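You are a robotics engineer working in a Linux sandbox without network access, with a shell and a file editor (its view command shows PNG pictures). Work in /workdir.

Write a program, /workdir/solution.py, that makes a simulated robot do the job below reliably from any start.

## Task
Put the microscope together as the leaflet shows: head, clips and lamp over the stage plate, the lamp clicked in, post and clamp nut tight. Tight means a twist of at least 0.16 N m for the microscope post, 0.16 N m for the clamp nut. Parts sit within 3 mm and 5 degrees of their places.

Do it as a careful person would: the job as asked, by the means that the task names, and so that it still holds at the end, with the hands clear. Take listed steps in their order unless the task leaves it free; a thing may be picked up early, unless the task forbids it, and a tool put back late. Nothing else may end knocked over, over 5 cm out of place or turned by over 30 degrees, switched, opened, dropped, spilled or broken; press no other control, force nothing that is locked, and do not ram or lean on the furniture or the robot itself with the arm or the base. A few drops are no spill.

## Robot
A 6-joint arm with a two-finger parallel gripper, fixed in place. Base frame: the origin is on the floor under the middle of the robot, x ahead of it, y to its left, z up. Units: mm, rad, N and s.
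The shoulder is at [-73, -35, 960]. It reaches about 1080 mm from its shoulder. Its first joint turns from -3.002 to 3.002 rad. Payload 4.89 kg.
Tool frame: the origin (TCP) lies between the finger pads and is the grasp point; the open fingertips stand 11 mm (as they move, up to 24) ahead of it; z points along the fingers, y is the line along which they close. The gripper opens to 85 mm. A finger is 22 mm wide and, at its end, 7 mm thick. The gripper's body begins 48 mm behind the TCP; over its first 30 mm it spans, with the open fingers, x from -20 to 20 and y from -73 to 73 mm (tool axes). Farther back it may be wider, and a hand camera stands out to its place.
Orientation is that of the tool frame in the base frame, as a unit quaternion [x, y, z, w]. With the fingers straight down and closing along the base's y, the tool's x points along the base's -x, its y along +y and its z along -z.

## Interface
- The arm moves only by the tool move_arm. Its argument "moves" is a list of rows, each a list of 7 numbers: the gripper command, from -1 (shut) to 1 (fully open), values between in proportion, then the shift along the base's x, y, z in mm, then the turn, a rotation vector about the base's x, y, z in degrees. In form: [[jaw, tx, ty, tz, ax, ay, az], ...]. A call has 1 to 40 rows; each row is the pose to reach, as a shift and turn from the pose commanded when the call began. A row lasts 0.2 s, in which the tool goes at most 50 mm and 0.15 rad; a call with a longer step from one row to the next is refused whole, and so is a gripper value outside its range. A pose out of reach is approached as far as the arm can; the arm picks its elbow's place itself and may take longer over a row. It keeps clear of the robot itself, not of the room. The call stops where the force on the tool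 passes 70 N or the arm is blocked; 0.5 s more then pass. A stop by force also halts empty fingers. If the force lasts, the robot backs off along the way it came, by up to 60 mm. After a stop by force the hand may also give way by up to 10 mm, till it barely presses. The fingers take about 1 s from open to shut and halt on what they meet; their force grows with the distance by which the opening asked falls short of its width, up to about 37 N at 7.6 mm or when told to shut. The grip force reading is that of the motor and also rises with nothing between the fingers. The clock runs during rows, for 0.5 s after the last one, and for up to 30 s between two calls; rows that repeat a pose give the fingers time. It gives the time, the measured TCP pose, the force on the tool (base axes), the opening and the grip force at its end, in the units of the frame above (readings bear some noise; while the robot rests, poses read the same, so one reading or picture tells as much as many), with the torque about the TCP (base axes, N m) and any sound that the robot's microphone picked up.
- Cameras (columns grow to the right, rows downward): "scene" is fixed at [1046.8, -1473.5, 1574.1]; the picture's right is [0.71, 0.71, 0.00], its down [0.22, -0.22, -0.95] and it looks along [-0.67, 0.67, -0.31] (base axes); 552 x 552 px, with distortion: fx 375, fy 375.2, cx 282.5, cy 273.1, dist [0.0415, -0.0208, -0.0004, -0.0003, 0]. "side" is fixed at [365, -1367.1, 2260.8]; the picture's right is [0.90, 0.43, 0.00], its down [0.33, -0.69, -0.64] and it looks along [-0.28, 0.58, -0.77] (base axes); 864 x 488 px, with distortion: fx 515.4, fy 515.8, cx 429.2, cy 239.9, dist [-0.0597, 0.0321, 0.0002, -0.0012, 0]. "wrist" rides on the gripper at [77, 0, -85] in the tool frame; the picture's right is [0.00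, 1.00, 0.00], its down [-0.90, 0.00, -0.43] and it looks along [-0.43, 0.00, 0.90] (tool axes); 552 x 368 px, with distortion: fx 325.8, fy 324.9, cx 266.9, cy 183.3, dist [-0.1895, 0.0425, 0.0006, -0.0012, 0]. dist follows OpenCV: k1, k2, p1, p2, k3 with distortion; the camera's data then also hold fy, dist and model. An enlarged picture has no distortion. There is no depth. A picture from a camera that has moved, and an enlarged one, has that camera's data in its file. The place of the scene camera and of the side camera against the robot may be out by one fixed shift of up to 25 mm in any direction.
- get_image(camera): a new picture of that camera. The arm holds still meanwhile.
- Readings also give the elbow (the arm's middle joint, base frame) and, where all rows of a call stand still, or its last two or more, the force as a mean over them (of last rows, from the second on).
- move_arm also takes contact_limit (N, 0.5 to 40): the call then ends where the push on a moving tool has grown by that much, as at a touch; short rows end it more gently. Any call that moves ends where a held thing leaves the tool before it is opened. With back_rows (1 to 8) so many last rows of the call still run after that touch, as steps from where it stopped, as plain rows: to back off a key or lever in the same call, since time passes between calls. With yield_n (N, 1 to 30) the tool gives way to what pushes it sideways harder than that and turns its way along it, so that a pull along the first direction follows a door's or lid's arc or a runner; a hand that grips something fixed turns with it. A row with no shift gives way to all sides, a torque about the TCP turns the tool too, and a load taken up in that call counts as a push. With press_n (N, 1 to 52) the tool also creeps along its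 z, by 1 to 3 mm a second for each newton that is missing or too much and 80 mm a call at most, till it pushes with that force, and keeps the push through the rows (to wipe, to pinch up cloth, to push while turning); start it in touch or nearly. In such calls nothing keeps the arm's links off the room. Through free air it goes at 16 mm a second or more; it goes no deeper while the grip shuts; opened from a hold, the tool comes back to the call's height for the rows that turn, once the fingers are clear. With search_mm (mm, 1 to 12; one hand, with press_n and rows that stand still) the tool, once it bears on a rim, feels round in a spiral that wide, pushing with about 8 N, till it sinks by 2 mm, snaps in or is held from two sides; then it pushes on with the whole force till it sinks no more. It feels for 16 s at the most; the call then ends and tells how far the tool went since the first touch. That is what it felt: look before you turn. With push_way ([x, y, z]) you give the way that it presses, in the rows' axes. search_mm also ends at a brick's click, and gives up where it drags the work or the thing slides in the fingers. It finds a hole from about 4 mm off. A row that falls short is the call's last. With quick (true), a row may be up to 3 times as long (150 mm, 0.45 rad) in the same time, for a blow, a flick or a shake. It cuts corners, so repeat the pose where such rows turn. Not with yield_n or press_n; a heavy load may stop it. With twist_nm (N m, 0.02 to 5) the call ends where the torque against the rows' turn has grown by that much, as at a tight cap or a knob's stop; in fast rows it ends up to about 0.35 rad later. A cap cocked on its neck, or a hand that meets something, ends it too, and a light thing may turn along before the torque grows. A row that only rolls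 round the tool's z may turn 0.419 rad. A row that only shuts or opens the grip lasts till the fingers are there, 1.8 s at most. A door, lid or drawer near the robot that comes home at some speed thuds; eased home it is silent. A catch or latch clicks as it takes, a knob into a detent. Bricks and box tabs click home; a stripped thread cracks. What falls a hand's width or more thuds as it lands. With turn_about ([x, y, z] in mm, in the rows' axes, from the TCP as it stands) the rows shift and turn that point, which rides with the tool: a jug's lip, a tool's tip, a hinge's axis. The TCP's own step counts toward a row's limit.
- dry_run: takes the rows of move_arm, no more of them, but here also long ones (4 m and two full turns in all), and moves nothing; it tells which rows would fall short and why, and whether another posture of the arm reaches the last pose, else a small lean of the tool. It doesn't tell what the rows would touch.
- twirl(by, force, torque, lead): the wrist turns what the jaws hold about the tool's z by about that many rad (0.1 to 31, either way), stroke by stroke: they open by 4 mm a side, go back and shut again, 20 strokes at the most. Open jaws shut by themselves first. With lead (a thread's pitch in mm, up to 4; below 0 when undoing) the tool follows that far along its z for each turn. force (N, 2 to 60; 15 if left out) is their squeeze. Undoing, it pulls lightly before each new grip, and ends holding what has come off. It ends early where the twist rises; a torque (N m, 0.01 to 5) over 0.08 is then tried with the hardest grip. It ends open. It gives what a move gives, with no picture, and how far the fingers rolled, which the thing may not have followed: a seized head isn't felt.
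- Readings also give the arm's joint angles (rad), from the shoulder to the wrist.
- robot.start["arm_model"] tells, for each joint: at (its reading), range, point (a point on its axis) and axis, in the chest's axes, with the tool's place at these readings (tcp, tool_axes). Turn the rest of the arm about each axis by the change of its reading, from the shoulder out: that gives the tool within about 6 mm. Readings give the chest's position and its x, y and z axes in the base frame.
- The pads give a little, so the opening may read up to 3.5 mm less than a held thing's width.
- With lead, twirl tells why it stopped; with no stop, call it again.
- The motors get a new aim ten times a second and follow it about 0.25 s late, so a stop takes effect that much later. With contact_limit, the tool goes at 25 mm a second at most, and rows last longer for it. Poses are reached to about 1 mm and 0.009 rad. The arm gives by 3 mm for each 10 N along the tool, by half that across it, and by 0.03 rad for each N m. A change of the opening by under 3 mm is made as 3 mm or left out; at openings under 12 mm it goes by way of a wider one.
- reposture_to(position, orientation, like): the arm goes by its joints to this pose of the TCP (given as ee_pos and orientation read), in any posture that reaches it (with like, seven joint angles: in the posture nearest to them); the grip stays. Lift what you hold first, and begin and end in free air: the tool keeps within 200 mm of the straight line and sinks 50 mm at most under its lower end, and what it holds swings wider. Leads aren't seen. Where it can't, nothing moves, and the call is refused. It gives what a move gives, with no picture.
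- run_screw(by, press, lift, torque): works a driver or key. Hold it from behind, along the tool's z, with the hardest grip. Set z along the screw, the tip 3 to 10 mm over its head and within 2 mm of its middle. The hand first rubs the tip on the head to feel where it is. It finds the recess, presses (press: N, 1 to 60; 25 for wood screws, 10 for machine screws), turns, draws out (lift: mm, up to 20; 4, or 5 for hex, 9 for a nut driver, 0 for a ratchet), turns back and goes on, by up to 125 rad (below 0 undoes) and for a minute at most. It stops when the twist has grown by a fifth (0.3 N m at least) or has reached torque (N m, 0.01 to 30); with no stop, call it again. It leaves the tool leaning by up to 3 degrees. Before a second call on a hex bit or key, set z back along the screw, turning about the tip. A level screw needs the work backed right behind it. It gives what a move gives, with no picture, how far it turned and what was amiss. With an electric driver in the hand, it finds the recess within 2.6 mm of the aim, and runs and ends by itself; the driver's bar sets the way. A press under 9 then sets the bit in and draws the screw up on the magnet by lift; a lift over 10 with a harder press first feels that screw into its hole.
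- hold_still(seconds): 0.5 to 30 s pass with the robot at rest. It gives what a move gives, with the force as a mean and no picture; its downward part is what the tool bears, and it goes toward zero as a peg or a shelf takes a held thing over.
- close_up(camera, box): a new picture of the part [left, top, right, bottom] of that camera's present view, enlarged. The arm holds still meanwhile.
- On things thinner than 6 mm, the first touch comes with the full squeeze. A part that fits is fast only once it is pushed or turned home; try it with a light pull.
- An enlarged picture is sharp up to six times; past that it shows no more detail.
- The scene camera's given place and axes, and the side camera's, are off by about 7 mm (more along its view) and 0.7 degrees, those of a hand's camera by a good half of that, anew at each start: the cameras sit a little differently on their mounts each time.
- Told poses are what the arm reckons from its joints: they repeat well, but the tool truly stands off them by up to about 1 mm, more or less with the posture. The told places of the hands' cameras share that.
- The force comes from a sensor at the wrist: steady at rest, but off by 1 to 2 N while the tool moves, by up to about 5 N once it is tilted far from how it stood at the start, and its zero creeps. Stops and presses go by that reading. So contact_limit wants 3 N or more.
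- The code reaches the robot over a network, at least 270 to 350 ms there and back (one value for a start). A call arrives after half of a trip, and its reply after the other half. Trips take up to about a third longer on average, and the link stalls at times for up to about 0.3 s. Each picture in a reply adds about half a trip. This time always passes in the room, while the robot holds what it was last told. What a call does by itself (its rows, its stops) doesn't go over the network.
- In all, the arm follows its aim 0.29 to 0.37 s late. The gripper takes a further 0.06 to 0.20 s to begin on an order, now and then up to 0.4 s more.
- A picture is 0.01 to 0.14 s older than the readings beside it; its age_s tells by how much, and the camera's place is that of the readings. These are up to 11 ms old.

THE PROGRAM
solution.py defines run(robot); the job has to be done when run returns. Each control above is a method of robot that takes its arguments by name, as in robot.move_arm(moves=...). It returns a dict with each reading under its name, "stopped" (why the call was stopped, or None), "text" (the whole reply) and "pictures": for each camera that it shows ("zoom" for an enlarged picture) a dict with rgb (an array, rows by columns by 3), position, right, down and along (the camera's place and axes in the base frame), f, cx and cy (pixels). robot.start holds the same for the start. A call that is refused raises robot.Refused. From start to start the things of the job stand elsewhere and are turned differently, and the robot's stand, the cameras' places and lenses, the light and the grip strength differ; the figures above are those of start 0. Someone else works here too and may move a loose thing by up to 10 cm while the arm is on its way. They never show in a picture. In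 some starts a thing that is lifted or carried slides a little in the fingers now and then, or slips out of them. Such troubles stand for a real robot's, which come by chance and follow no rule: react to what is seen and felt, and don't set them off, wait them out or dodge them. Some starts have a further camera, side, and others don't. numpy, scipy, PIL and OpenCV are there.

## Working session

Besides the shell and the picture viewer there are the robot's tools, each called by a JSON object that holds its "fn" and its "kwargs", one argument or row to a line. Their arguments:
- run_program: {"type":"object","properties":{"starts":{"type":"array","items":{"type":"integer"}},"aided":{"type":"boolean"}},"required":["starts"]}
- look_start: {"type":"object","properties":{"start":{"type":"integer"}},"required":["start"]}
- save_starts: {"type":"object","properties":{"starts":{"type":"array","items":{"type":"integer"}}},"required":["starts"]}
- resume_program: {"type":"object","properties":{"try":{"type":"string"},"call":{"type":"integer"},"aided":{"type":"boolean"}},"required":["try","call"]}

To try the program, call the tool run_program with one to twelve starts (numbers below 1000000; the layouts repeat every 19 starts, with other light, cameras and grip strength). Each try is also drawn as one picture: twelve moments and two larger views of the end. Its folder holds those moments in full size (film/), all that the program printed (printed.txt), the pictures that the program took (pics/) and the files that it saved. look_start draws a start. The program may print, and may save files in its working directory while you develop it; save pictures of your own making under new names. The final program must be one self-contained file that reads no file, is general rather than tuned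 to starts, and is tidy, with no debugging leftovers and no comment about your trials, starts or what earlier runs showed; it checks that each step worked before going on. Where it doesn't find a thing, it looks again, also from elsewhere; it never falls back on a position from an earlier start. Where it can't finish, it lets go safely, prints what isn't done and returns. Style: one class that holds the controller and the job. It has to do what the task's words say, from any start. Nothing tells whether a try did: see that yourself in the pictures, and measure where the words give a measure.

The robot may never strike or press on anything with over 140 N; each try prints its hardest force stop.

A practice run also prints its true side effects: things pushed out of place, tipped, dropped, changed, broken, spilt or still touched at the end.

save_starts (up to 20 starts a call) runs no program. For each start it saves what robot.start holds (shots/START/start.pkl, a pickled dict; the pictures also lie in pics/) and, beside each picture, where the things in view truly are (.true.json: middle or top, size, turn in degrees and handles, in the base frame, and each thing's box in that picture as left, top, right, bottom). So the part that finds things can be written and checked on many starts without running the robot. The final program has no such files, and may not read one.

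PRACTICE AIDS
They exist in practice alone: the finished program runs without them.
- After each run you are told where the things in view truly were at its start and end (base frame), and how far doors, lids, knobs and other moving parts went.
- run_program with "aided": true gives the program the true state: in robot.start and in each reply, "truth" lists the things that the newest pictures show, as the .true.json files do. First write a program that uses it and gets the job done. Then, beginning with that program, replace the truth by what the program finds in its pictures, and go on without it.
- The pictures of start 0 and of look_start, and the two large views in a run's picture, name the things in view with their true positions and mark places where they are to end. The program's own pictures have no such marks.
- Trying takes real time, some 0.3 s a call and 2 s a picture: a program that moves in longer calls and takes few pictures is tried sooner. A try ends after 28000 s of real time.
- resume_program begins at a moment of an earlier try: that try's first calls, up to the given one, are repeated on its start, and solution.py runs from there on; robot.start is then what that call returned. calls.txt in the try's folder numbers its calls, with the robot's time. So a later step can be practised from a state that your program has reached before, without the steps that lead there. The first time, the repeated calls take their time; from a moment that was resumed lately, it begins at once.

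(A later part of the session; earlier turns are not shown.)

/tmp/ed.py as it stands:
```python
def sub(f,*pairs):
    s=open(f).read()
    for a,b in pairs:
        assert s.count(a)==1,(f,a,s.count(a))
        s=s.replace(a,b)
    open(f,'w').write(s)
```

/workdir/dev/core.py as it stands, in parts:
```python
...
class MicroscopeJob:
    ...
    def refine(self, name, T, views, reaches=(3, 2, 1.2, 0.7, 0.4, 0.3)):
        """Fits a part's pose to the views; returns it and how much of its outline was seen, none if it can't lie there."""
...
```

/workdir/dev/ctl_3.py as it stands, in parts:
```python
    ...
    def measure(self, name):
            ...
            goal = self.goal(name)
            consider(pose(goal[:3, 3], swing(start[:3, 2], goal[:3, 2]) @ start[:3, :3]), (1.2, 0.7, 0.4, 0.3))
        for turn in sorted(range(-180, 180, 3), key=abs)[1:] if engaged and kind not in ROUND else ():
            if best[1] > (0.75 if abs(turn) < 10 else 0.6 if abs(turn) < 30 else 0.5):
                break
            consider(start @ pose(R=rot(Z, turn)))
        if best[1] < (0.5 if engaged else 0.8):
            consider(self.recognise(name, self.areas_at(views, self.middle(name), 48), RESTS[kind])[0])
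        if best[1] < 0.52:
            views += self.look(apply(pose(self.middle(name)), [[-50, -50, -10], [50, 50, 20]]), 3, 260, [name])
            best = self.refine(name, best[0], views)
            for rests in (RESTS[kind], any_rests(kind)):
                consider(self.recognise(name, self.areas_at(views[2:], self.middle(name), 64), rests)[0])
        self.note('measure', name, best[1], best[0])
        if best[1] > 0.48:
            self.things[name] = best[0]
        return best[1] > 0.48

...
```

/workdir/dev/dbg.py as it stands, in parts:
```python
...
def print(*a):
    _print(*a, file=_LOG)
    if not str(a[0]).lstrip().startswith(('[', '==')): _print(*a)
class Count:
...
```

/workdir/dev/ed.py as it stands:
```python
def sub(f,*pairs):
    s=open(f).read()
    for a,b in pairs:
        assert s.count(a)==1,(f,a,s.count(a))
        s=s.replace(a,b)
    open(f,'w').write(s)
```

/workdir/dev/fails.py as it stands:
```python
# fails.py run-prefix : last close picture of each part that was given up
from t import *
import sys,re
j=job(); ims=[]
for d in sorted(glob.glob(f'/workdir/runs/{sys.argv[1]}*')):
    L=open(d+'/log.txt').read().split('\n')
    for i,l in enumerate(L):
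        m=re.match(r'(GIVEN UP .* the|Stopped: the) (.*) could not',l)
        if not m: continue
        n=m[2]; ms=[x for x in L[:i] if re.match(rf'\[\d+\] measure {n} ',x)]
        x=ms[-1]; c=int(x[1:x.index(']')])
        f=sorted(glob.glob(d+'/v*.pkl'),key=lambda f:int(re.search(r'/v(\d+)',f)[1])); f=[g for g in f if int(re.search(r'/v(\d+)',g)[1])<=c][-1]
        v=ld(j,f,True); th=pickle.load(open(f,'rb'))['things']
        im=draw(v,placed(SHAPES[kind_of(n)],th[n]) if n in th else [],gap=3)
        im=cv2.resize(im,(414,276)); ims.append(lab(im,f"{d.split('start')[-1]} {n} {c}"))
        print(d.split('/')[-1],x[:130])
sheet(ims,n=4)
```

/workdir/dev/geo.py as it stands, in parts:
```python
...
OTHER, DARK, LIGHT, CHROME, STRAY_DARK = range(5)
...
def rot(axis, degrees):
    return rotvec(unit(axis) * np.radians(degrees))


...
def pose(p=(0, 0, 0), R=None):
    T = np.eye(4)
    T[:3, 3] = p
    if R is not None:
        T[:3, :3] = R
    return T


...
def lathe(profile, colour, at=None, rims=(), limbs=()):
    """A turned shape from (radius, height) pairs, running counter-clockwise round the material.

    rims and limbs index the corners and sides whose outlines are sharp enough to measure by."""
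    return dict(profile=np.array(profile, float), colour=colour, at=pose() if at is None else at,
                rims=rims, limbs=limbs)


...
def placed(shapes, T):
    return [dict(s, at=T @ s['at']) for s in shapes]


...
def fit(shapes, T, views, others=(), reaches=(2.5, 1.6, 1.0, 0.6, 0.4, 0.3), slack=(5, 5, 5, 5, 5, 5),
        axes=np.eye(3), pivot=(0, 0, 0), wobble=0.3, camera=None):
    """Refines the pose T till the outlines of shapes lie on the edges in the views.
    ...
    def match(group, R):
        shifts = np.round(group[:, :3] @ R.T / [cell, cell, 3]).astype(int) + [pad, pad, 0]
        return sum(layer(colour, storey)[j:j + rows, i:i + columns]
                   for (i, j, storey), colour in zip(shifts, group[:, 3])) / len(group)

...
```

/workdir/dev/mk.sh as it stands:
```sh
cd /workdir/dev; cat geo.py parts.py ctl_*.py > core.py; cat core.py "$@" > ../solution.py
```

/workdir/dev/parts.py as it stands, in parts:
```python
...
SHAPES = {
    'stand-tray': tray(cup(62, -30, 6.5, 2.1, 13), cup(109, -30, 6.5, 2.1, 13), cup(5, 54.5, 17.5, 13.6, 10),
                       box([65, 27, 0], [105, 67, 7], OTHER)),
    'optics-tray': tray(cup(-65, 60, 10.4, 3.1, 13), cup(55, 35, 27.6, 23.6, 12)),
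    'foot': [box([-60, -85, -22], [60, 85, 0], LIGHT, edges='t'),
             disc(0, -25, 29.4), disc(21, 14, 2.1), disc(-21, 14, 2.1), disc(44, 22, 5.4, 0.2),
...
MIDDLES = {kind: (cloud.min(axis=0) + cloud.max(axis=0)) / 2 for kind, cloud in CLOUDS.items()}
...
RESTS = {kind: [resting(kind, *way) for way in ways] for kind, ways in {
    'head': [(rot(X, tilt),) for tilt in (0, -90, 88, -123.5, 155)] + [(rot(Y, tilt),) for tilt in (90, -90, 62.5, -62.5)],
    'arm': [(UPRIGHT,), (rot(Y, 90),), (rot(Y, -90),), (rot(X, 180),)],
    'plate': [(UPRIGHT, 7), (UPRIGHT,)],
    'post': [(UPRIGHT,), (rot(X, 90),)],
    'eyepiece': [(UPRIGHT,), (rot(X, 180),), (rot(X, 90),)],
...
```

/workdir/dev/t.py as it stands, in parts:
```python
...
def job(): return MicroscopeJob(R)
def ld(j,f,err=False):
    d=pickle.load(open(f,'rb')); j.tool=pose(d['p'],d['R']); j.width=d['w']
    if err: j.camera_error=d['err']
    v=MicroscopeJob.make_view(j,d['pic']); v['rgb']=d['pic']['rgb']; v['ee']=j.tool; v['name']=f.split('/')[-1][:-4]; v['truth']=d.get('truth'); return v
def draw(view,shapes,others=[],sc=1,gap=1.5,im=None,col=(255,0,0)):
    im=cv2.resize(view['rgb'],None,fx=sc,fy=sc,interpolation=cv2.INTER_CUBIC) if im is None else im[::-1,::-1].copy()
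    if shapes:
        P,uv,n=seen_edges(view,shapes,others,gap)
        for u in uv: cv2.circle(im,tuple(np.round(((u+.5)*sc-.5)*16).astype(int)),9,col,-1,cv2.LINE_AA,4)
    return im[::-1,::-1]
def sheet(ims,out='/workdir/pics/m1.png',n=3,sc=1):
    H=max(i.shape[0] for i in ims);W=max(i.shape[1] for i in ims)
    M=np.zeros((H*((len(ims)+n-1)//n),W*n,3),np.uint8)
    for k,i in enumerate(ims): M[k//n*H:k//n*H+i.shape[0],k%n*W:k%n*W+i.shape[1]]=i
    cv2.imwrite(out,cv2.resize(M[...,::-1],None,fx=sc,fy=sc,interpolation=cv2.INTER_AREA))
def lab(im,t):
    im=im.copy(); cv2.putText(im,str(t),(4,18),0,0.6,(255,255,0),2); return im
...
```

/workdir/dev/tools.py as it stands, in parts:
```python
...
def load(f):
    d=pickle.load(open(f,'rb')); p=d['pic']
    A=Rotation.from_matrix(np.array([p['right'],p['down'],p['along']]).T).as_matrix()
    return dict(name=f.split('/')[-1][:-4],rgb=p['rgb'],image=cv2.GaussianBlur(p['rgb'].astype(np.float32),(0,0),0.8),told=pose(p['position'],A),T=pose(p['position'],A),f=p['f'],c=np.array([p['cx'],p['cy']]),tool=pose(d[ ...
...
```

View /workdir/pics/m1.png

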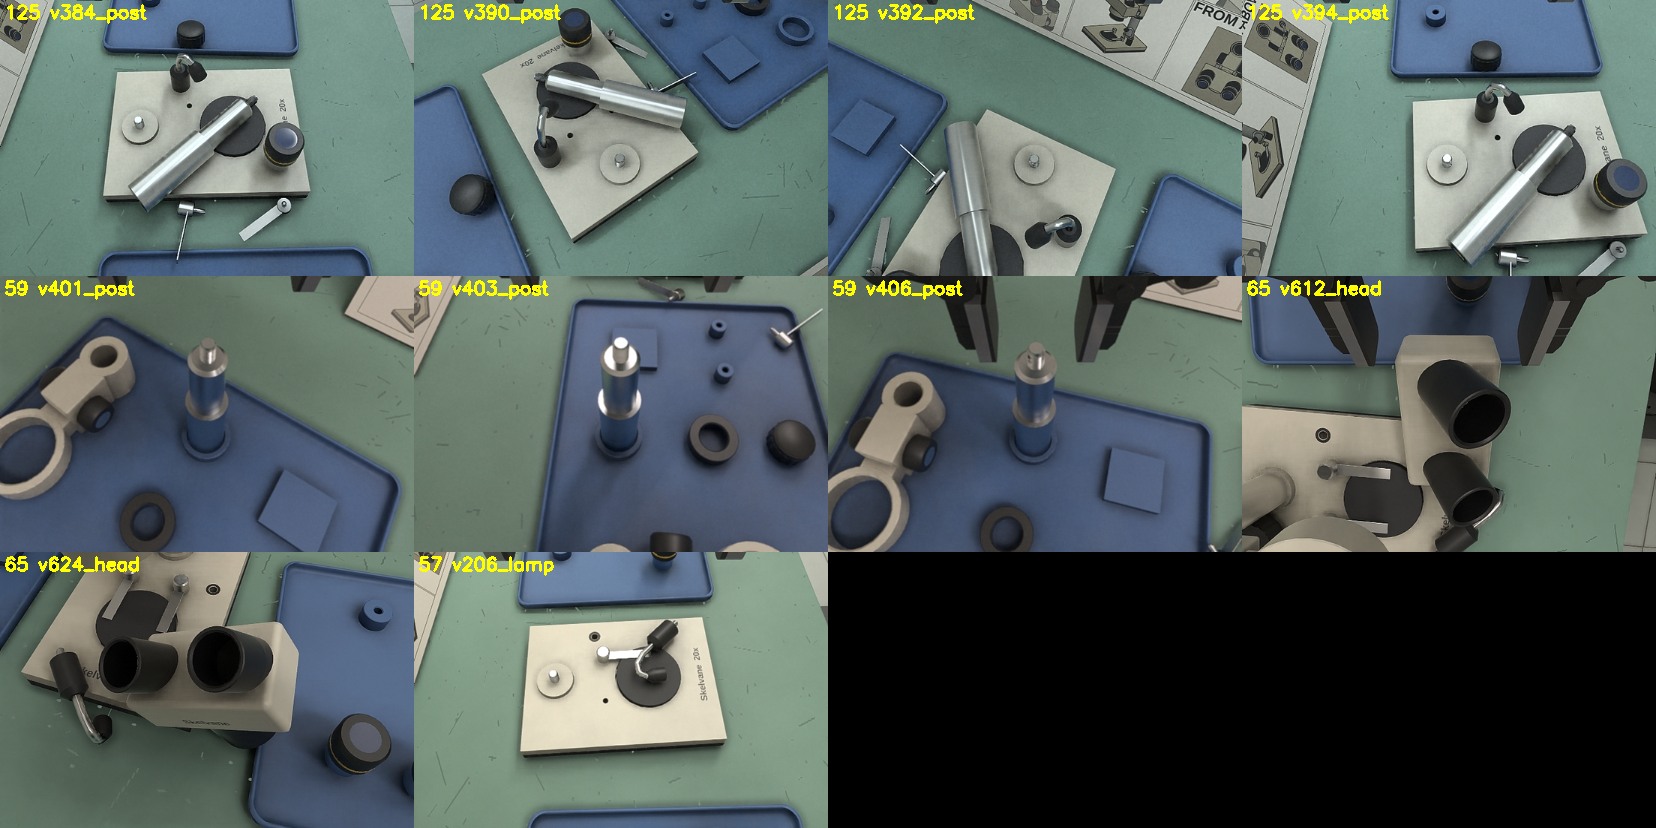

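```bash
cd /workdir/dev; python - <<'EOF'
from ed import sub
sub('ctl_3.py',("        if best[1] < 0.52:\n","        if best[1] < (0.7 if self.failed_grips and not engaged else 0.52):\n"))
sub('dbg.py',("    if not str(a[0]).lstrip().startswith(('[', '==')): _print(*a)","    if str(a[0]).startswith(('Not done', 'The micro', 'Stopped')): _print(*a)"))
EOF
sh mk.sh dbg.py r10.py; cat > ds.sh <<'EOF'
# ds.sh run-prefix : what became of each deliberate drop
for d in /workdir/runs/$1*; do printf "## %s" $(basename $d); awk '/DROP/{printf "\n%s %s: ", $3,($4=="row"?"":$4); f=1} /\] plan /{if(f) printf "%s ", ($5=="cost"?$4:$5)} /measure/{if(f && $NF ~ /^[0-9]+$/ && $NF!=last){printf "(%s) ", $NF; last=$NF}} /^(plate|clip|lamp|post|ring|arm|nut|head|eye).*: /{if(f && $0 !~ /purpose/) {s=$0; sub(/.*: /,"",s); n=split(s,w," "); printf "!%s_%s ", w[3],w[4]}} /^==/{f=0; last=""} /GIVEN|Stopped/{printf "FAIL"}' $d/log.txt | tr '\n' '|'; echo; done
EOF
```

```text
(no output)
```

{"fn": "run_program", "kwargs": {
  "starts": [125,57,59,63,65,67],
  "aided": true
}}

```text
start 125: the program ran to its end; ended at 2817 s after 1082 calls; force stops 0; side effects: none; picture: runs/043_start125/film.png
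truly, at the start (base frame, mm): round stage plate middle [159.0, 788.0, 754.0], turned -45.0 degrees; stage clip middle [69.0, 769.0, 752.0], turned -39.0 degrees; stage clip middle [109.0, 706.0, 758.0], turned -45.0 degrees; stop ring middle [78.0, 808.0, 750.0], turned -128.0 degrees; focus arm middle [14.0, 877.0, 764.0], turned -45.0 degrees; microscope head middle [473.0, 476.0, 797.0], turned -48.0 degrees; eyepiece middle [314.0, 521.0, 766.0], turned -48.0 degrees; eyepiece middle [381.0, 418.0, 766.0], turned -66.0 degrees; spot lamp middle [363.0, 525.0, 752.0], turned -147.0 degrees; microscope post middle [110.0, 852.0, 811.0], turned -45.0 degrees; clamp nut middle [39.0, 773.0, 753.0], turned -69.0 degrees; blue parts tray middle [411.0, 495.0, 748.0], turned -48.0 degrees; microscope foot middle [251.0, 661.0, 759.0], turned -45.0 degrees
truly, at the end (base frame, mm): round stage plate middle [234.0, 644.0, 762.0], turned -114.0 degrees; stage clip middle [263.0, 643.0, 763.0], turned -44.0 degrees; stage clip middle [233.0, 672.0, 763.0], turned -45.0 degrees; stop ring middle [292.0, 702.0, 842.0], turned -114.0 degrees; focus arm middle [259.0, 669.0, 868.0], turned -45.0 degrees; microscope head middle [234.0, 643.0, 889.0], turned -45.0 degrees; eyepiece middle [204.0, 653.0, 937.0], turned 146.0 degrees; eyepiece middle [244.0, 614.0, 937.0], turned -61.0 degrees; spot lamp middle [287.0, 645.0, 788.0], turned -45.0 degrees; microscope post middle [293.0, 702.0, 833.0], turned -69.0 degrees; clamp nut middle [293.0, 702.0, 897.0], turned -38.0 degrees; microscope foot middle [251.0, 661.0, 759.0], turned -45.0 degrees; microscope leaflet middle [434.0, 885.0, 873.0], turned -50.0 degrees; blue parts tray middle [68.0, 818.0, 748.0], turned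 -45.0 degrees; blue parts tray middle [411.0, 494.0, 748.0], turned -48.0 degrees
The microscope is assembled.

start 57: the program ran to its end; ended at 3693 s after 1453 calls; force stops 0; side effects: ms eye0 on the floor; picture: runs/043_start57/film.png
truly, at the start (base frame, mm): round stage plate middle [187.0, 823.0, 754.0], turned -47.0 degrees; stage clip middle [103.0, 776.0, 758.0], turned -47.0 degrees; stage clip middle [134.0, 742.0, 758.0], turned -47.0 degrees; stop ring middle [89.0, 841.0, 750.0], turned -47.0 degrees; focus arm middle [46.0, 917.0, 764.0], turned -47.0 degrees; microscope head middle [438.0, 439.0, 797.0], turned -87.0 degrees; eyepiece middle [350.0, 553.0, 766.0], turned -46.0 degrees; eyepiece middle [395.0, 506.0, 766.0], turned -46.0 degrees; spot lamp middle [421.0, 542.0, 752.0], turned -84.0 degrees; microscope post middle [140.0, 888.0, 811.0], turned -47.0 degrees; clamp nut middle [47.0, 802.0, 753.0], turned -47.0 degrees; blue parts tray middle [448.0, 530.0, 748.0], turned -46.0 degrees; microscope foot middle [286.0, 696.0, 759.0], turned -45.0 degrees
truly, at the end (base frame, mm): round stage plate middle [268.0, 679.0, 762.0], turned -7.0 degrees; stage clip middle [268.0, 708.0, 763.0], turned -45.0 degrees; stage clip middle [361.0, 713.0, 767.0], turned 174.0 degrees; stop ring middle [328.0, 737.0, 842.0], turned -41.0 degrees; focus arm middle [294.0, 704.0, 868.0], turned -45.0 degrees; microscope head middle [269.0, 679.0, 889.0], turned -44.0 degrees; eyepiece middle [-182.0, 991.0, 15.0], turned -164.0 degrees; eyepiece middle [279.0, 649.0, 937.0], turned -78.0 degrees; spot lamp middle [323.0, 681.0, 788.0], turned -45.0 degrees; microscope post middle [327.0, 738.0, 833.0], turned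 43.0 degrees; clamp nut middle [327.0, 738.0, 897.0], turned 103.0 degrees; microscope foot middle [287.0, 697.0, 759.0], turned -45.0 degrees; microscope leaflet middle [502.0, 890.0, 873.0], turned -49.0 degrees; blue parts tray middle [96.0, 855.0, 748.0], turned -47.0 degrees; blue parts tray middle [455.0, 531.0, 748.0], turned -46.0 degrees
Not done: clip 2, eyepiece 1.

start 59: the program ran to its end; ended at 2212 s after 804 calls; force stops 0; side effects: none; picture: runs/043_start59/film.png
truly, at the start (base frame, mm): round stage plate middle [265.0, 682.0, 754.0], turned -45.0 degrees; stage clip middle [215.0, 600.0, 758.0], turned -45.0 degrees; stop ring middle [166.0, 696.0, 750.0], turned -45.0 degrees; focus arm middle [120.0, 771.0, 764.0], turned -45.0 degrees; microscope head middle [570.0, 419.0, 797.0], turned -170.0 degrees; eyepiece middle [418.0, 393.0, 766.0], turned -44.0 degrees; eyepiece middle [539.0, 313.0, 766.0], turned 71.0 degrees; spot lamp middle [501.0, 462.0, 783.0], turned -44.0 degrees; microscope post middle [216.0, 746.0, 811.0], turned -45.0 degrees; clamp nut middle [126.0, 656.0, 753.0], turned -45.0 degrees; blue parts tray middle [517.0, 374.0, 748.0], turned -44.0 degrees; microscope foot middle [357.0, 555.0, 759.0], turned -45.0 degrees; microscope leaflet middle [584.0, 747.0, 873.0], turned -48.0 degrees
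truly, at the end (base frame, mm): round stage plate middle [339.0, 537.0, 762.0], turned -64.0 degrees; stage clip middle [245.0, 644.0, 749.0], turned -26.0 degrees; stage clip middle [237.0, 673.0, 749.0], turned -55.0 degrees; stop ring middle [165.0, 700.0, 750.0], turned -45.0 degrees; focus arm middle [118.0, 773.0, 764.0], turned -45.0 degrees; microscope head middle [570.0, 419.0, 797.0], turned -170.0 degrees; eyepiece middle [418.0, 393.0, 766.0], turned -44.0 degrees; eyepiece middle [539.0, 313.0, 766.0], turned 71.0 degrees; spot lamp middle [393.0, 539.0, 788.0], turned -45.0 degrees; microscope post middle [422.0, 750.0, 753.0], turned 49.0 degrees; clamp nut middle [124.0, 659.0, 753.0], turned -45.0 degrees
Stopped: the post could not be fitted.
Not done: clip 1, clip 2, post, ring, arm, nut, head, eyepiece 1, eyepiece 2.

start 63: the program ran to its end; ended at 3944 s after 1388 calls; force stops 0; side effects: none; picture: runs/043_start63/film.png
truly, at the start (base frame, mm): round stage plate middle [547.0, 449.0, 754.0], turned -104.0 degrees; stage clip middle [462.0, 495.0, 758.0], turned -104.0 degrees; stage clip middle [451.0, 450.0, 758.0], turned -104.0 degrees; stop ring middle [509.0, 542.0, 750.0], turned -104.0 degrees; focus arm middle [550.0, 619.0, 764.0], turned -104.0 degrees; microscope head middle [570.0, 65.0, 797.0], turned 105.0 degrees; eyepiece middle [438.0, 100.0, 766.0], turned -76.0 degrees; eyepiece middle [502.0, 78.0, 766.0], turned 113.0 degrees; spot lamp middle [484.0, -6.0, 752.0], turned -165.0 degrees; microscope post middle [577.0, 524.0, 811.0], turned -104.0 degrees; clamp nut middle [454.0, 556.0, 753.0], turned -104.0 degrees; blue parts tray middle [512.0, 31.0, 748.0], turned -76.0 degrees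; microscope foot middle [545.0, 290.0, 759.0], turned -90.0 degrees; microscope leaflet middle [806.0, 287.0, 873.0], turned -84.0 degrees
truly, at the end (base frame, mm): round stage plate middle [520.0, 291.0, 762.0], turned -96.0 degrees; stage clip middle [540.0, 270.0, 763.0], turned -91.0 degrees; stage clip middle [540.0, 311.0, 763.0], turned -90.0 degrees; stop ring middle [603.0, 290.0, 842.0], turned -164.0 degrees; focus arm middle [556.0, 290.0, 868.0], turned -90.0 degrees; microscope head middle [520.0, 289.0, 889.0], turned -89.0 degrees; eyepiece middle [505.0, 317.0, 937.0], turned 112.0 degrees; eyepiece middle [506.0, 261.0, 937.0], turned 118.0 degrees; microscope post middle [603.0, 290.0, 833.0], turned 92.0 degrees; clamp nut middle [603.0, 290.0, 897.0], turned 33.0 degrees; microscope foot middle [545.0, 290.0, 759.0], turned -90.0 degrees; microscope leaflet middle [806.0, 287.0, 873.0], turned -84.0 degrees; blue parts tray middle [525.0, 543.0, 748.0], turned -104.0 degrees; blue parts tray middle [512.0, 31.0, 748.0], turned -76.0 degrees
The microscope is assembled.

start 65: the program ran to its end; ended at 2701 s after 1002 calls; force stops 0; side effects: none; picture: runs/043_start65/film.png
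truly, at the start (base frame, mm): round stage plate middle [231.0, 720.0, 754.0], turned -43.0 degrees; stage clip middle [149.0, 667.0, 758.0], turned -43.0 degrees; stage clip middle [183.0, 636.0, 758.0], turned -43.0 degrees; stop ring middle [141.0, 717.0, 750.0], turned 132.0 degrees; focus arm middle [83.0, 804.0, 764.0], turned -43.0 degrees; microscope head middle [501.0, 344.0, 797.0], turned 65.0 degrees; eyepiece middle [382.0, 427.0, 766.0], turned -41.0 degrees; eyepiece middle [414.0, 391.0, 766.0], turned 132.0 degrees; spot lamp middle [450.0, 445.0, 752.0], turned 149.0 degrees; microscope post middle [180.0, 782.0, 811.0], turned -43.0 degrees; clamp nut middle [92.0, 690.0, 753.0], turned -43.0 degrees; blue parts tray middle [482.0, 414.0, 748.0], turned -41.0 degrees; microscope foot middle [322.0, 590.0, 759.0], turned -45.0 degrees
truly, at the end (base frame, mm): round stage plate middle [299.0, 576.0, 762.0], turned -164.0 degrees; stage clip middle [251.0, 634.0, 745.0], turned 66.0 degrees; stage clip middle [328.0, 573.0, 763.0], turned -48.0 degrees; stop ring middle [361.0, 630.0, 842.0], turned 156.0 degrees; focus arm middle [326.0, 599.0, 868.0], turned -47.0 degrees; microscope head middle [299.0, 574.0, 889.0], turned -48.0 degrees; eyepiece middle [308.0, 544.0, 937.0], turned -29.0 degrees; eyepiece middle [270.0, 585.0, 937.0], turned -14.0 degrees; spot lamp middle [353.0, 574.0, 788.0], turned -48.0 degrees; microscope post middle [360.0, 630.0, 833.0], turned -38.0 degrees; clamp nut middle [360.0, 630.0, 897.0], turned 161.0 degrees; microscope foot middle [317.0, 592.0, 759.0], turned -48.0 degrees; microscope leaflet middle [447.0, 824.0, 873.0], turned -51.0 degrees; blue parts tray middle [138.0, 746.0, 748.0], turned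 -43.0 degrees; blue parts tray middle [483.0, 413.0, 748.0], turned -40.0 degrees
Not done: clip 1.

start 67: the program ran to its end; ended at 5138 s after 2035 calls; force stops 0; side effects: ms eye0 on the floor; picture: runs/043_start67/film.png
truly, at the start (base frame, mm): round stage plate middle [230.0, 788.0, 754.0], turned -45.0 degrees; stage clip middle [147.0, 738.0, 758.0], turned -45.0 degrees; stage clip middle [180.0, 706.0, 758.0], turned -45.0 degrees; stop ring middle [131.0, 803.0, 750.0], turned -45.0 degrees; focus arm middle [85.0, 877.0, 764.0], turned -45.0 degrees; microscope head middle [540.0, 462.0, 797.0], turned -45.0 degrees; eyepiece middle [378.0, 499.0, 766.0], turned -45.0 degrees; eyepiece middle [397.0, 457.0, 766.0], turned -39.0 degrees; microscope post middle [180.0, 852.0, 811.0], turned -45.0 degrees; clamp nut middle [91.0, 762.0, 753.0], turned -45.0 degrees
truly, at the end (base frame, mm): round stage plate middle [302.0, 646.0, 764.0], turned -65.0 degrees; stage clip middle [332.0, 644.0, 764.0], turned -49.0 degrees; stage clip middle [267.0, 673.0, 767.0], turned 32.0 degrees; stop ring middle [363.0, 702.0, 842.0], turned -82.0 degrees; focus arm middle [329.0, 669.0, 867.0], turned -46.0 degrees; microscope head middle [302.0, 643.0, 887.0], turned -45.0 degrees; eyepiece middle [-253.0, 231.0, 15.0], turned -42.0 degrees; eyepiece middle [311.0, 613.0, 935.0], turned 18.0 degrees; spot lamp middle [358.0, 649.0, 789.0], turned -65.0 degrees; microscope post middle [363.0, 702.0, 833.0], turned 22.0 degrees; clamp nut middle [304.0, 713.0, 771.0], turned -28.0 degrees; microscope foot middle [322.0, 661.0, 759.0], turned -45.0 degrees; microscope leaflet middle [518.0, 869.0, 873.0], turned -37.0 degrees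; blue parts tray middle [479.0, 475.0, 748.0], turned -45.0 degrees; blue parts tray middle [138.0, 817.0, 748.0], turned -45.0 degrees
Not done: clip 1, clip 2, nut, eyepiece 1.
```

```bash
cd /workdir/dev; sh ds.sh 043; python fails.py 043
```

```text
## 043_start125|plate : goal |clip 1: (169) floor (168) flip (17) goal |nut : (168) flip |clip 2: (103) (105) (104) floor !been_moved (93) floor (89) floor (169) flip !been_moved flip (17) goal |eyepiece 1: (90) floor |lamp : goal goal |post : goal |ring : (0) goal |arm : (160) floor (180) floor (8) goal |head : (0) goal 
## 043_start57|plate : (0) goal |clip 1: (91) floor (89) floor (169) floor flip !been_moved (170) flip (17) goal |clip 2: (40) (113) (5) (110) (108) !be_found (75) (113) (88) (110) !be_found (74) (113) (36) (80) (90) !be_found FAIL|lamp : (100) floor (90) holder (0) goal goal |post : floor (0) goal |ring : (0) goal |arm : (0) goal |nut : (38) goal |head : (79) floor (0) goal |eyepiece 1: (111) !be_found !be_found !be_found FAIL
## 043_start59|clip 1: floor (101) floor !out_of (93) floor !out_of (103) floor !not_lie (83) floor !been_moved (84) floor !been_moved floor !been_moved floor !out_of FAIL|clip 2: (107) floor !met_something (106) floor !met_something floor !met_something (89) !no_way (102) floor !met_something (106) floor !met_something FAIL|lamp : (68) (59) goal goal |post : (88) (85) !be_found (129) (85) (134) (87) !be_found (92) !be_found FAIL
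## 043_start63|clip 1: floor !not_lie (109) floor !been_moved (90) floor !not_lie (108) floor (156) (91) floor !not_lie (82) (90) floor (89) floor (169) floor !been_moved floor flip (17) goal goal |clip 2: (99) floor (90) floor (180) floor (169) flip (18) goal |lamp : (90) goal goal |post : (89) floor (0) goal |ring : (0) goal |arm : (0) goal |nut : (20) floor (0) goal !not_go (1) goal !not_go goal !not_go goal !not_go goal !not_go goal !not_go (178) floor (91) floor (0) goal |head : (0) goal |eyepiece 1: (91) floor (90) goal 
## 043_start65|plate : (17) goal |clip 1: (90) !no_way !no_way !no_way !no_way FAIL|clip 2: floor !not_lie (101) floor !out_of floor (180) flip (18) goal |lamp : (90) goal goal |post : (0) goal |ring : goal |arm : (0) goal goal |nut : (1) floor !not_go (178) floor (91) floor (0) goal |head : (24) floor (0) goal |eyepiece 1: (93) (91) floor (0) goal 
## 043_start67|clip 1: floor !not_lie (157) (112) (105) (111) (105) (119) !be_found (113) (107) (113) (112) !be_found FAIL|clip 2: (84) floor (85) floor (169) flip (17) goal |lamp : (90) floor goal goal |post : (91) (86) floor (0) goal |ring : (0) goal |arm : (14) goal goal |nut : (95) (64) !be_found (99) (88) !be_found (85) (94) !be_found FAIL|head : (28) floor !not_lie (62) floor !did_not floor (59) goal FAIL|eyepiece 1: (91) floor goal FAIL
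043_start57 [630] measure clip 2 0.38 [-14.6  27.1  13.5] [ 16.3 -10.4  20.2] at [-216.7  855.9  757.7] tilt 90
043_start57 [1256] measure eyepiece 1 0.12 [17.4  5.5 36.2] [ 82.7 -86.7 -60.5] at [469.1 162.3 773.5] tilt 111
043_start59 [244] measure clip 1 0.62 [-0.8 -0.2  0.3] [-0.2  0.3 -0.7] at [243.4 656.9 750.8] tilt 84
043_start59 [393] measure clip 2 0.57 [-0.  -0.2 -0.3] [ 0.  -4.3 -0. ] at [245.2 643.9 749.9] tilt 106
043_start59 [779] measure post 0.22 [-14.    4.  122.3] [  0.  174.3  -4.4] at [378.7 191.5 757. ] tilt 92
043_start65 [154] measure clip 1 0.85 [-0.9  0.1  0.1] [0.1 0.  2.9] at [252.  633.8 744.8] tilt 90
043_start67 [359] measure clip 1 0.30 [-0.2  2.9 -0.8] [ 0.8 15.1  1.5] at [508.4 162.1 750.1] tilt 112
043_start67 [1148] measure nut 0.19 [13.9  2.4  7.1] [  0.4 171.7  -6.4] at [285.4 330.6 761.2] tilt 94
043_start67 [1355] measure clip 2 0.82 GOAL [-0.8  0.2  0.8] [-2.1  2.9 -3.9]
043_start67 [1933] measure eyepiece 1 0.16 [ 1.6 -2.8  1.2] [-3.5 -2.1 -0. ] at [327.3 895.8 754.1] tilt 87
```

```bash
cd /workdir/dev; sed -n '/DROP clip 1/,$p' /workdir/runs/043_start59/log.txt | grep -v "foot foot" | cut -c1-125 | sed -n 3,30p; python - <<'EOF'
from t import *
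import re
j=job(); ims=[]
L=open('/workdir/runs/043_start59/log.txt').read().split('\n'); i=next(i for i,l in enumerate(L) if 'DROP clip 1' in l)
cs=[int(l[1:l.index(']')]) for l in L[i:] if re.match(r'\[\d+\] (before|shut|measure) clip 1',l)][:9]
for c in cs:
    f=glob.glob(f'/workdir/runs/043_start59/v{c:03d}_*')[0]; D=pickle.load(open(f,'rb')); v=ld(j,f,True)
    T=j.tool@D['grasp'] if D['held'] else D['things']['clip 1']
    ims.append(lab(draw(v,placed(SHAPES['clip'],T),gap=1.5),v['name']))
sheet(ims,n=3)
EOF
```

```text
[83] measure clip 1 0.49 GOAL [12.7 -0.8  2.4] [ 16.8  92.4 -23.9]
[83] plan clip 1 floor cost 7.1 lean (3 5) w 4 held 5.0 play 3.5 3.5
[86] before clip 1 0.44 [0.3 0.6 0.1] [0.3 4.1 0.1] at [343.4 562.8 765.8] tilt 97
[87] down clip 1 0.00 [ 0.9 -0.2 -0.9] [-0.  -0.3 -0.2] F=[ 0.1 -0.5  0. ]
[89] shut clip 1 0.60 [-0.3  0.3 -0.1] [-0.  -1.1 -0.6] w=4.0
[92] grasp clip 1 0.70 [-0.1  0.   0.3] [-0.   0.6  0.1] w=4.0
[93] touch clip 1 -3.78 [ 3.8 -0.3 -0.1] [ 0.1 -0.   0.2] F=[0.2 0.  0.2]
[106] measure clip 1 0.61 [-4.7 -1.6  1.1] [-0.1 10.7  1.7] at [475.9 343.2 750.1] tilt 101
[106] plan clip 1 floor cost 7.6 lean (4 51) w 4 held 5.5 play 3.5 3.5
[109] before clip 1 0.59 [-1.   0.7 -1.2] [-0.1 -2.1 -0.1] at [475.  343.9 751.4] tilt 99
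[110] down clip 1 0.00 [ 0.5 -0.1 -0.2] [ 0.2 -0.  -0.1] F=[1.  0.  0.8]
[112] shut clip 1 0.22 [ 3.   0.  12.6] [ 0.1 20.7 -0.2] w=0.0
   [113] w=0.0 F=[0.7 0.  0.5] stopped in row 2: the held thing left the tool; the commanded pose is now the measured one
clip 1: it slipped out of the fingers
[124] search clip 1 0.44  at [482.3 342.5 749.6] tilt 95
[134] measure clip 1 0.72 [0.8 0.1 6.3] [   1.1 -172.2    0.4] at [478.4 342.6 750. ] tilt 93
[134] plan clip 1 floor cost 8.3 lean (12 51) w 4 held 5.5 play 3.5 3.5
[137] before clip 1 0.77 [ 1.9  0.8 -0.9] [-1.4  1.6 -8.4] at [478.  343.6 750.8] tilt 94
[138] down clip 1 0.00 [ 0.1 -0.5  0.5] [-0.2  0.3  0.2] F=[ 1.2 -0.2  1.2]
[140] shut clip 1 0.72 [-2.2 -0.3  2.9] [-0.1 -4.8 -0.3] w=3.5
[143] grasp clip 1 0.74 [-1.7 -0.2  2. ] [-0.1 -5.1 -0.1] w=3.5
clip 1: it slipped out of the fingers
[155] search clip 1 0.41  at [248.9 656.2 749.4] tilt 92
[165] measure clip 1 0.56 [-1.   0.4 -0.4] [-0.7 11.1  1.2] at [249.3 656.  749.8] tilt 103
[165] plan clip 1 floor cost 13.7 lean (32 21) w 4 held 2.0 play 2 6
[168] before clip 1 0.63 [ 1.4 -1.   5.6] [ 9.5 -9.5 -3.3] at [247.1 655.2 748.8] tilt 94
[169] down clip 1 0.00 [-0.2 -0.2 -0.3] [ 0.2 -0.  -0.1] F=[ 0.4 -0.4  1.1]
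[171] shut clip 1 0.84 [ 0.6 -0.1 -1.1] [ 0.1 -0.7  0.1] w=0.0
```

View /workdir/pics/m1.png

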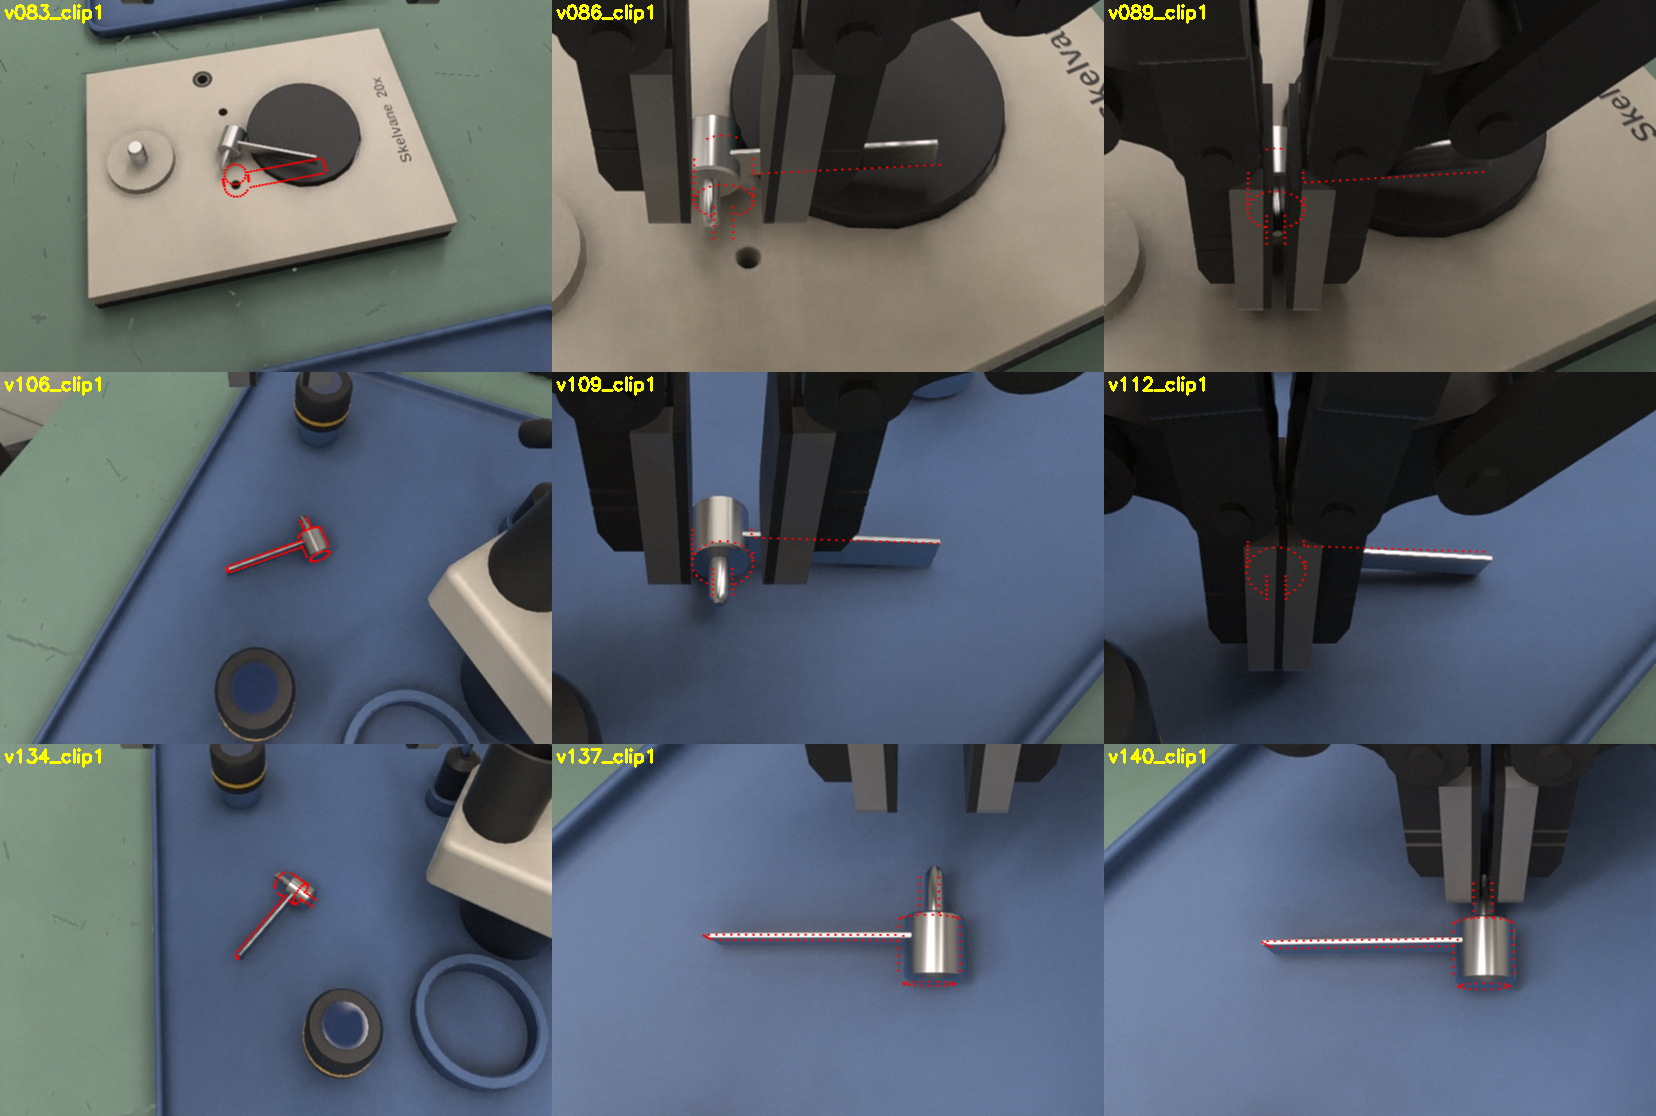

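```bash
cd /workdir/dev; sed -n '/DROP head/,$p' /workdir/runs/043_start67/log.txt | grep "inspect\|^==\|GIVEN\|plan" | cut -c1-110 | head -34;  sed -n '/DROP nut/,$p' /workdir/runs/043_start63/log.txt | grep "measure nut" | cut -c1-110 | head -9; python - <<'EOF'
from t import *
import re
j=job(); ims=[]
L=open('/workdir/runs/043_start63/log.txt').read().split('\n'); i=next(i for i,l in enumerate(L) if 'DROP nut' in l)
cs=[int(l[1:l.index(']')]) for l in L[i:] if re.match(r'\[\d+\] (measure) nut',l)]
for c in (cs[0],cs[2],cs[7]):
    f=glob.glob(f'/workdir/runs/043_start63/v{c:03d}_*')[0]; D=pickle.load(open(f,'rb')); v=ld(j,f,True)
    T=D['things']['nut']; T=pose([*T[:2,3],D['floor']+4])@RESTS['nut'][1]; j.things=D['things']; j.floor=D['floor']
    ims.append(lab(draw(v,placed(SHAPES['nut'],j.refine('nut',T,[v])[0]),gap=1.5),v['name']))
sheet(ims,n=3)
EOF
```

```text
[1219] plan head floor cost 3.5 lean (32 60) w 50 held 16.0 play 6 6
[1251] plan head floor cost 1.2 lean (7 5) w 50 held 21.5 play 6 6
[1270] plan head floor cost 1.7 lean (6 5) w 50 held 13.5 play 6 6
[1291] plan head goal cost 3.4 lean (59 2) w 50 held 15.0 play 6 6
[1317] inspect plate 0.68 GOAL [-1.2 -0.6  2.4] [ 12.7   2.  103.1]
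[1317] inspect clip 2 0.54 GOAL [ 0.1  0.2 -0.1] [-3.6 -4.4  3.8]
[1317] inspect lamp 0.67 GOAL [-0.9 -0.3  1. ] [-0.   1.4  2.1]
[1317] inspect post 0.86 GOAL [0.5 0.1 0.6] [ 0.5 -0.5 -0. ]
[1317] inspect ring 0.95 GOAL [-0.   0.3  0.9] [ -0.2  -1.7 102.5]
[1317] inspect head 0.77 GOAL [-0.2  0.4  0. ] [ 0.3  0.1 -0.5]
== [1317] t=3379 plate
== [1327] t=3404 clip 2
GIVEN UP clip 2 the clip 2 could not be fitted
== [1355] t=3491 arm
[1367] plan head goal cost 1.4 lean (2 2) w 50 held 15.0 play 6 6
[1393] inspect lamp 0.83 GOAL [-0.5 -0.8  0.5] [-1.1  0.2 -6.5]
[1393] inspect post 0.73 GOAL [0.5 1.2 0.6] [0.3 0.2 0. ]
[1393] inspect ring 0.91 GOAL [-0.5  0.3  0.7] [  2.3   0.7 102.7]
[1393] inspect head 0.76 GOAL [ 1.   0.  -0.4] [ 0.2 -0.3  0.6]
[1393] inspect plate 0.76 GOAL [-4.   0.2  1.7] [  -7.     6.2 -119.8]
[1393] inspect arm 0.75 GOAL [-0.4  0.4  0.2] [ 1.9  0.6 -0.4]
== [1393] t=3583 eyepiece 1
[1403] plan eyepiece 1 goal cost 1.4 lean (8 19) w 29 held 20.0 play 6 6
[1430] plan eyepiece 1 floor cost 1.3 lean (1 0) w 29 held 19.0 play 6 6
[1451] plan eyepiece 1 goal cost 6.4 lean (61 3) w 29 held 20.0 play 6 6
[1484] inspect lamp 0.85 GOAL [-0.3 -1.1  0.3] [-1.1  0.2 -3.6]
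[1484] inspect post 0.66 GOAL [1.7 3.6 0.6] [ 1.2 -0.9 -0. ]
[1484] inspect ring 0.94 GOAL [0.1 0.5 1.5] [  0.3  -2.1 102.6]
[1484] inspect head 0.74 GOAL [ 1.1  0.  -0.2] [ 0.4 -0.4  1.7]
[1484] inspect plate 0.74 GOAL [-3.5  0.   1.9] [  -6.7    4.6 -119.6]
[1484] inspect arm 0.77 GOAL [-0.4  0.3  0.3] [1.9 0.6 0.3]
[1484] inspect eyepiece 1 0.79 GOAL [-0.3 -0.6  0.7] [ -0.3   1.  -90.1]
== [1484] t=3821 eyepiece 2
[1492] plan eyepiece 2 goal cost 1.3 lean (7 19) w 29 held 20.0 play 6 6
[852] measure nut 0.78 [ 2.3  3.9 15.4] [ -31.6 -171.1   20.6] at [546.5 416.6 759.6] tilt 20
[869] measure nut 0.78 [ 0.7  0.2 -0.4] [ 0.  -0.   0.7] at [501.5 569.7 756.2] tilt 0
[905] measure nut 0.72 [0.1 0.1 0. ] [-0.  -0.   0.7] at [501.5 570.1 756.6] tilt 1
[947] measure nut 0.74 [-0.2  0.  -0.3] [ 0.1 -0.1 -0.8] at [501.5 569.4 756.5] tilt 1
[989] measure nut 0.74 [ 0.   0.1 -0.4] [-0.  -0.   0.9] at [501.4 569.2 756.3] tilt 1
[1025] measure nut 0.73 [-0.1  0.1 -0.1] [ 0.1 -0.   1.5] at [501.6 570.  756.4] tilt 1
[1067] measure nut 0.72 [ 0.3  0.2 -0.5] [-0.1 -0.   0.7] at [501.7 570.1 756.5] tilt 1
[1109] measure nut 0.76 [ 0.7  0.3 14.6] [176.1  29.3  -3. ] at [502.2 569.4 753.2] tilt 178
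[1132] measure nut 0.68 [1.  6.4 1.6] [ 1.   0.3 90. ] at [502.4 575.1 758.6] tilt 91
```

View /workdir/pics/m1.png

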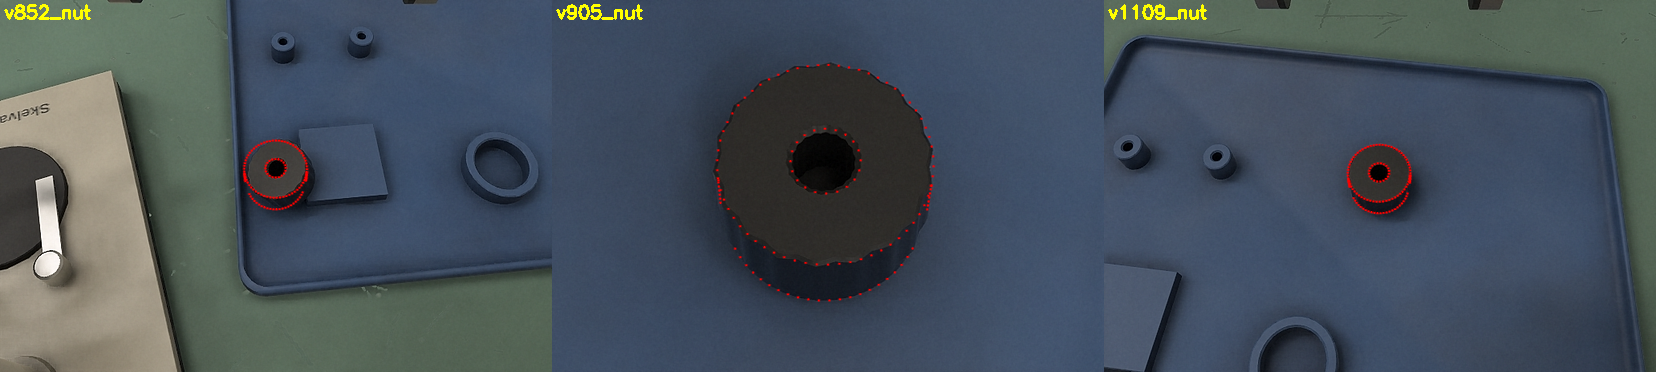

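```bash
cd /workdir/dev; for w in measure inspect; do grep -h "$w lamp.*GOAL" /workdir/runs/03[15]*/log.txt /workdir/runs/041*/log.txt | tr -d '[]' | awk '$4>0.5 && $8<0.9 {print $NF}' | sort -n | tr '\n' ' '; echo; done; cat > a41.py <<'EOF'
from t import *
import re
j=job()
HOLE=[lathe([(4.2,0.7),(0,0.7)],DARK,rims=[0])]
def num(f): return int(re.search(r'/v(\d+)',f)[1])
for d in sorted(glob.glob('/workdir/runs/041*'))+sorted(glob.glob('/workdir/runs/04[23]_start[56][357]')):
    F=sorted(glob.glob(d+'/v*.pkl'),key=num); out=[]
    for l in open(d+'/log.txt'):
        m=re.match(r'\[(\d+)\] measure nut (\S+) .* at \[(.*)\] tilt (\d+)',l)
        if m and (int(m[4])<5 or int(m[4])>170):
            fs=[f for f in F if num(f)<=int(m[1])][-2:]; vs=[ld(j,f,True) for f in fs]
            T=pose(np.array(m[3].split(),float)-MIDDLES['nut'])
            U=T@pose(16.5*Z,rot(X,180)) if int(m[4])<5 else pose(np.array(m[3].split(),float)+MIDDLES['nut'],rot(X,180))
            out.append('%s:%.2f'%(m[4],fit(HOLE,U,vs,reaches=(1.2,.6),slack=(1,1,1,.1,.1,.1))[1]))
    print(d[-12:],*out[:9],end=' | ')
EOF
python a41.py
```

```text
-1.9 -1.3 -1.2 -1. -0.8 -0.7 -0.6 -0.6 -0.4 -0.4 -0.3 -0.3 -0.3 -0.2 -0.2 -0.1 -0.1 -0.1 -0. -0. -0. -0. 0. 0. 0.1 0.1 0.2 0.2 0.2 0.3 0.7 1.2 1.4 
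-5.5 -5.2 -4.7 -4.4 -4.3 -3.8 -3.7 -3.7 -3.6 -3.3 -3.2 -3.1 -3.1 -3.1 -2.9 -2.7 -2.7 -2.5 -2.4 -2.4 -2.3 -2.3 -2.1 -2.1 -1.9 -1.9 -1.9 -1.9 -1.8 -1.8 -1.6 -1.5 -1.5 -1.5 -1.4 -1.3 -1.2 -1.2 -1. -1. -0.9 -0.9 -0.9 -0.8 -0.7 -0.6 -0.5 -0.5 -0.5 -0.4 -0.2 -0.2 -0.2 -0. 0.1 0.1 0.2 0.2 0.2 0.3 0.4 0.4 0.5 0.5 0.6 0.7 1. 1. 1.2 1.2 1.4 1.4 1.5 1.6 1.9 1.9 2. 2.1 2.1 2.5 2.7 2.8 2.8 2.9 2.9 3.5 4.3 
041_start107 0:0.03 | 041_start112 0:0.08 | 041_start114 0:0.05 | 041_start116 0:0.03 | 041_start122 0:0.08 | 041_start125 0:0.05 0:0.03 | 041_start136 0:0.02 | 041_start137 0:0.01 | 041_start138 0:0.06 | 041_start151 0:0.05 | 041_start158 0:0.01 | /041_start77 0:0.02 | /042_start57 0:0.00 0:0.83 0:0.87 0:0.84 0:0.82 0:0.85 0:0.89 0:0.00 0:0.87 | /042_start63 | /042_start65 0:0.00 178:0.06 178:0.08 178:0.08 | /042_start67 | /043_start57 0:0.01 | /043_start63 0:0.01 0:0.89 1:0.81 1:0.67 1:0.63 1:0.82 1:0.58 178:0.62 0:0.01 | /043_start65 0:0.01 1:0.33 178:0.77 0:0.00 | /043_start67 0:0.02 | 
```

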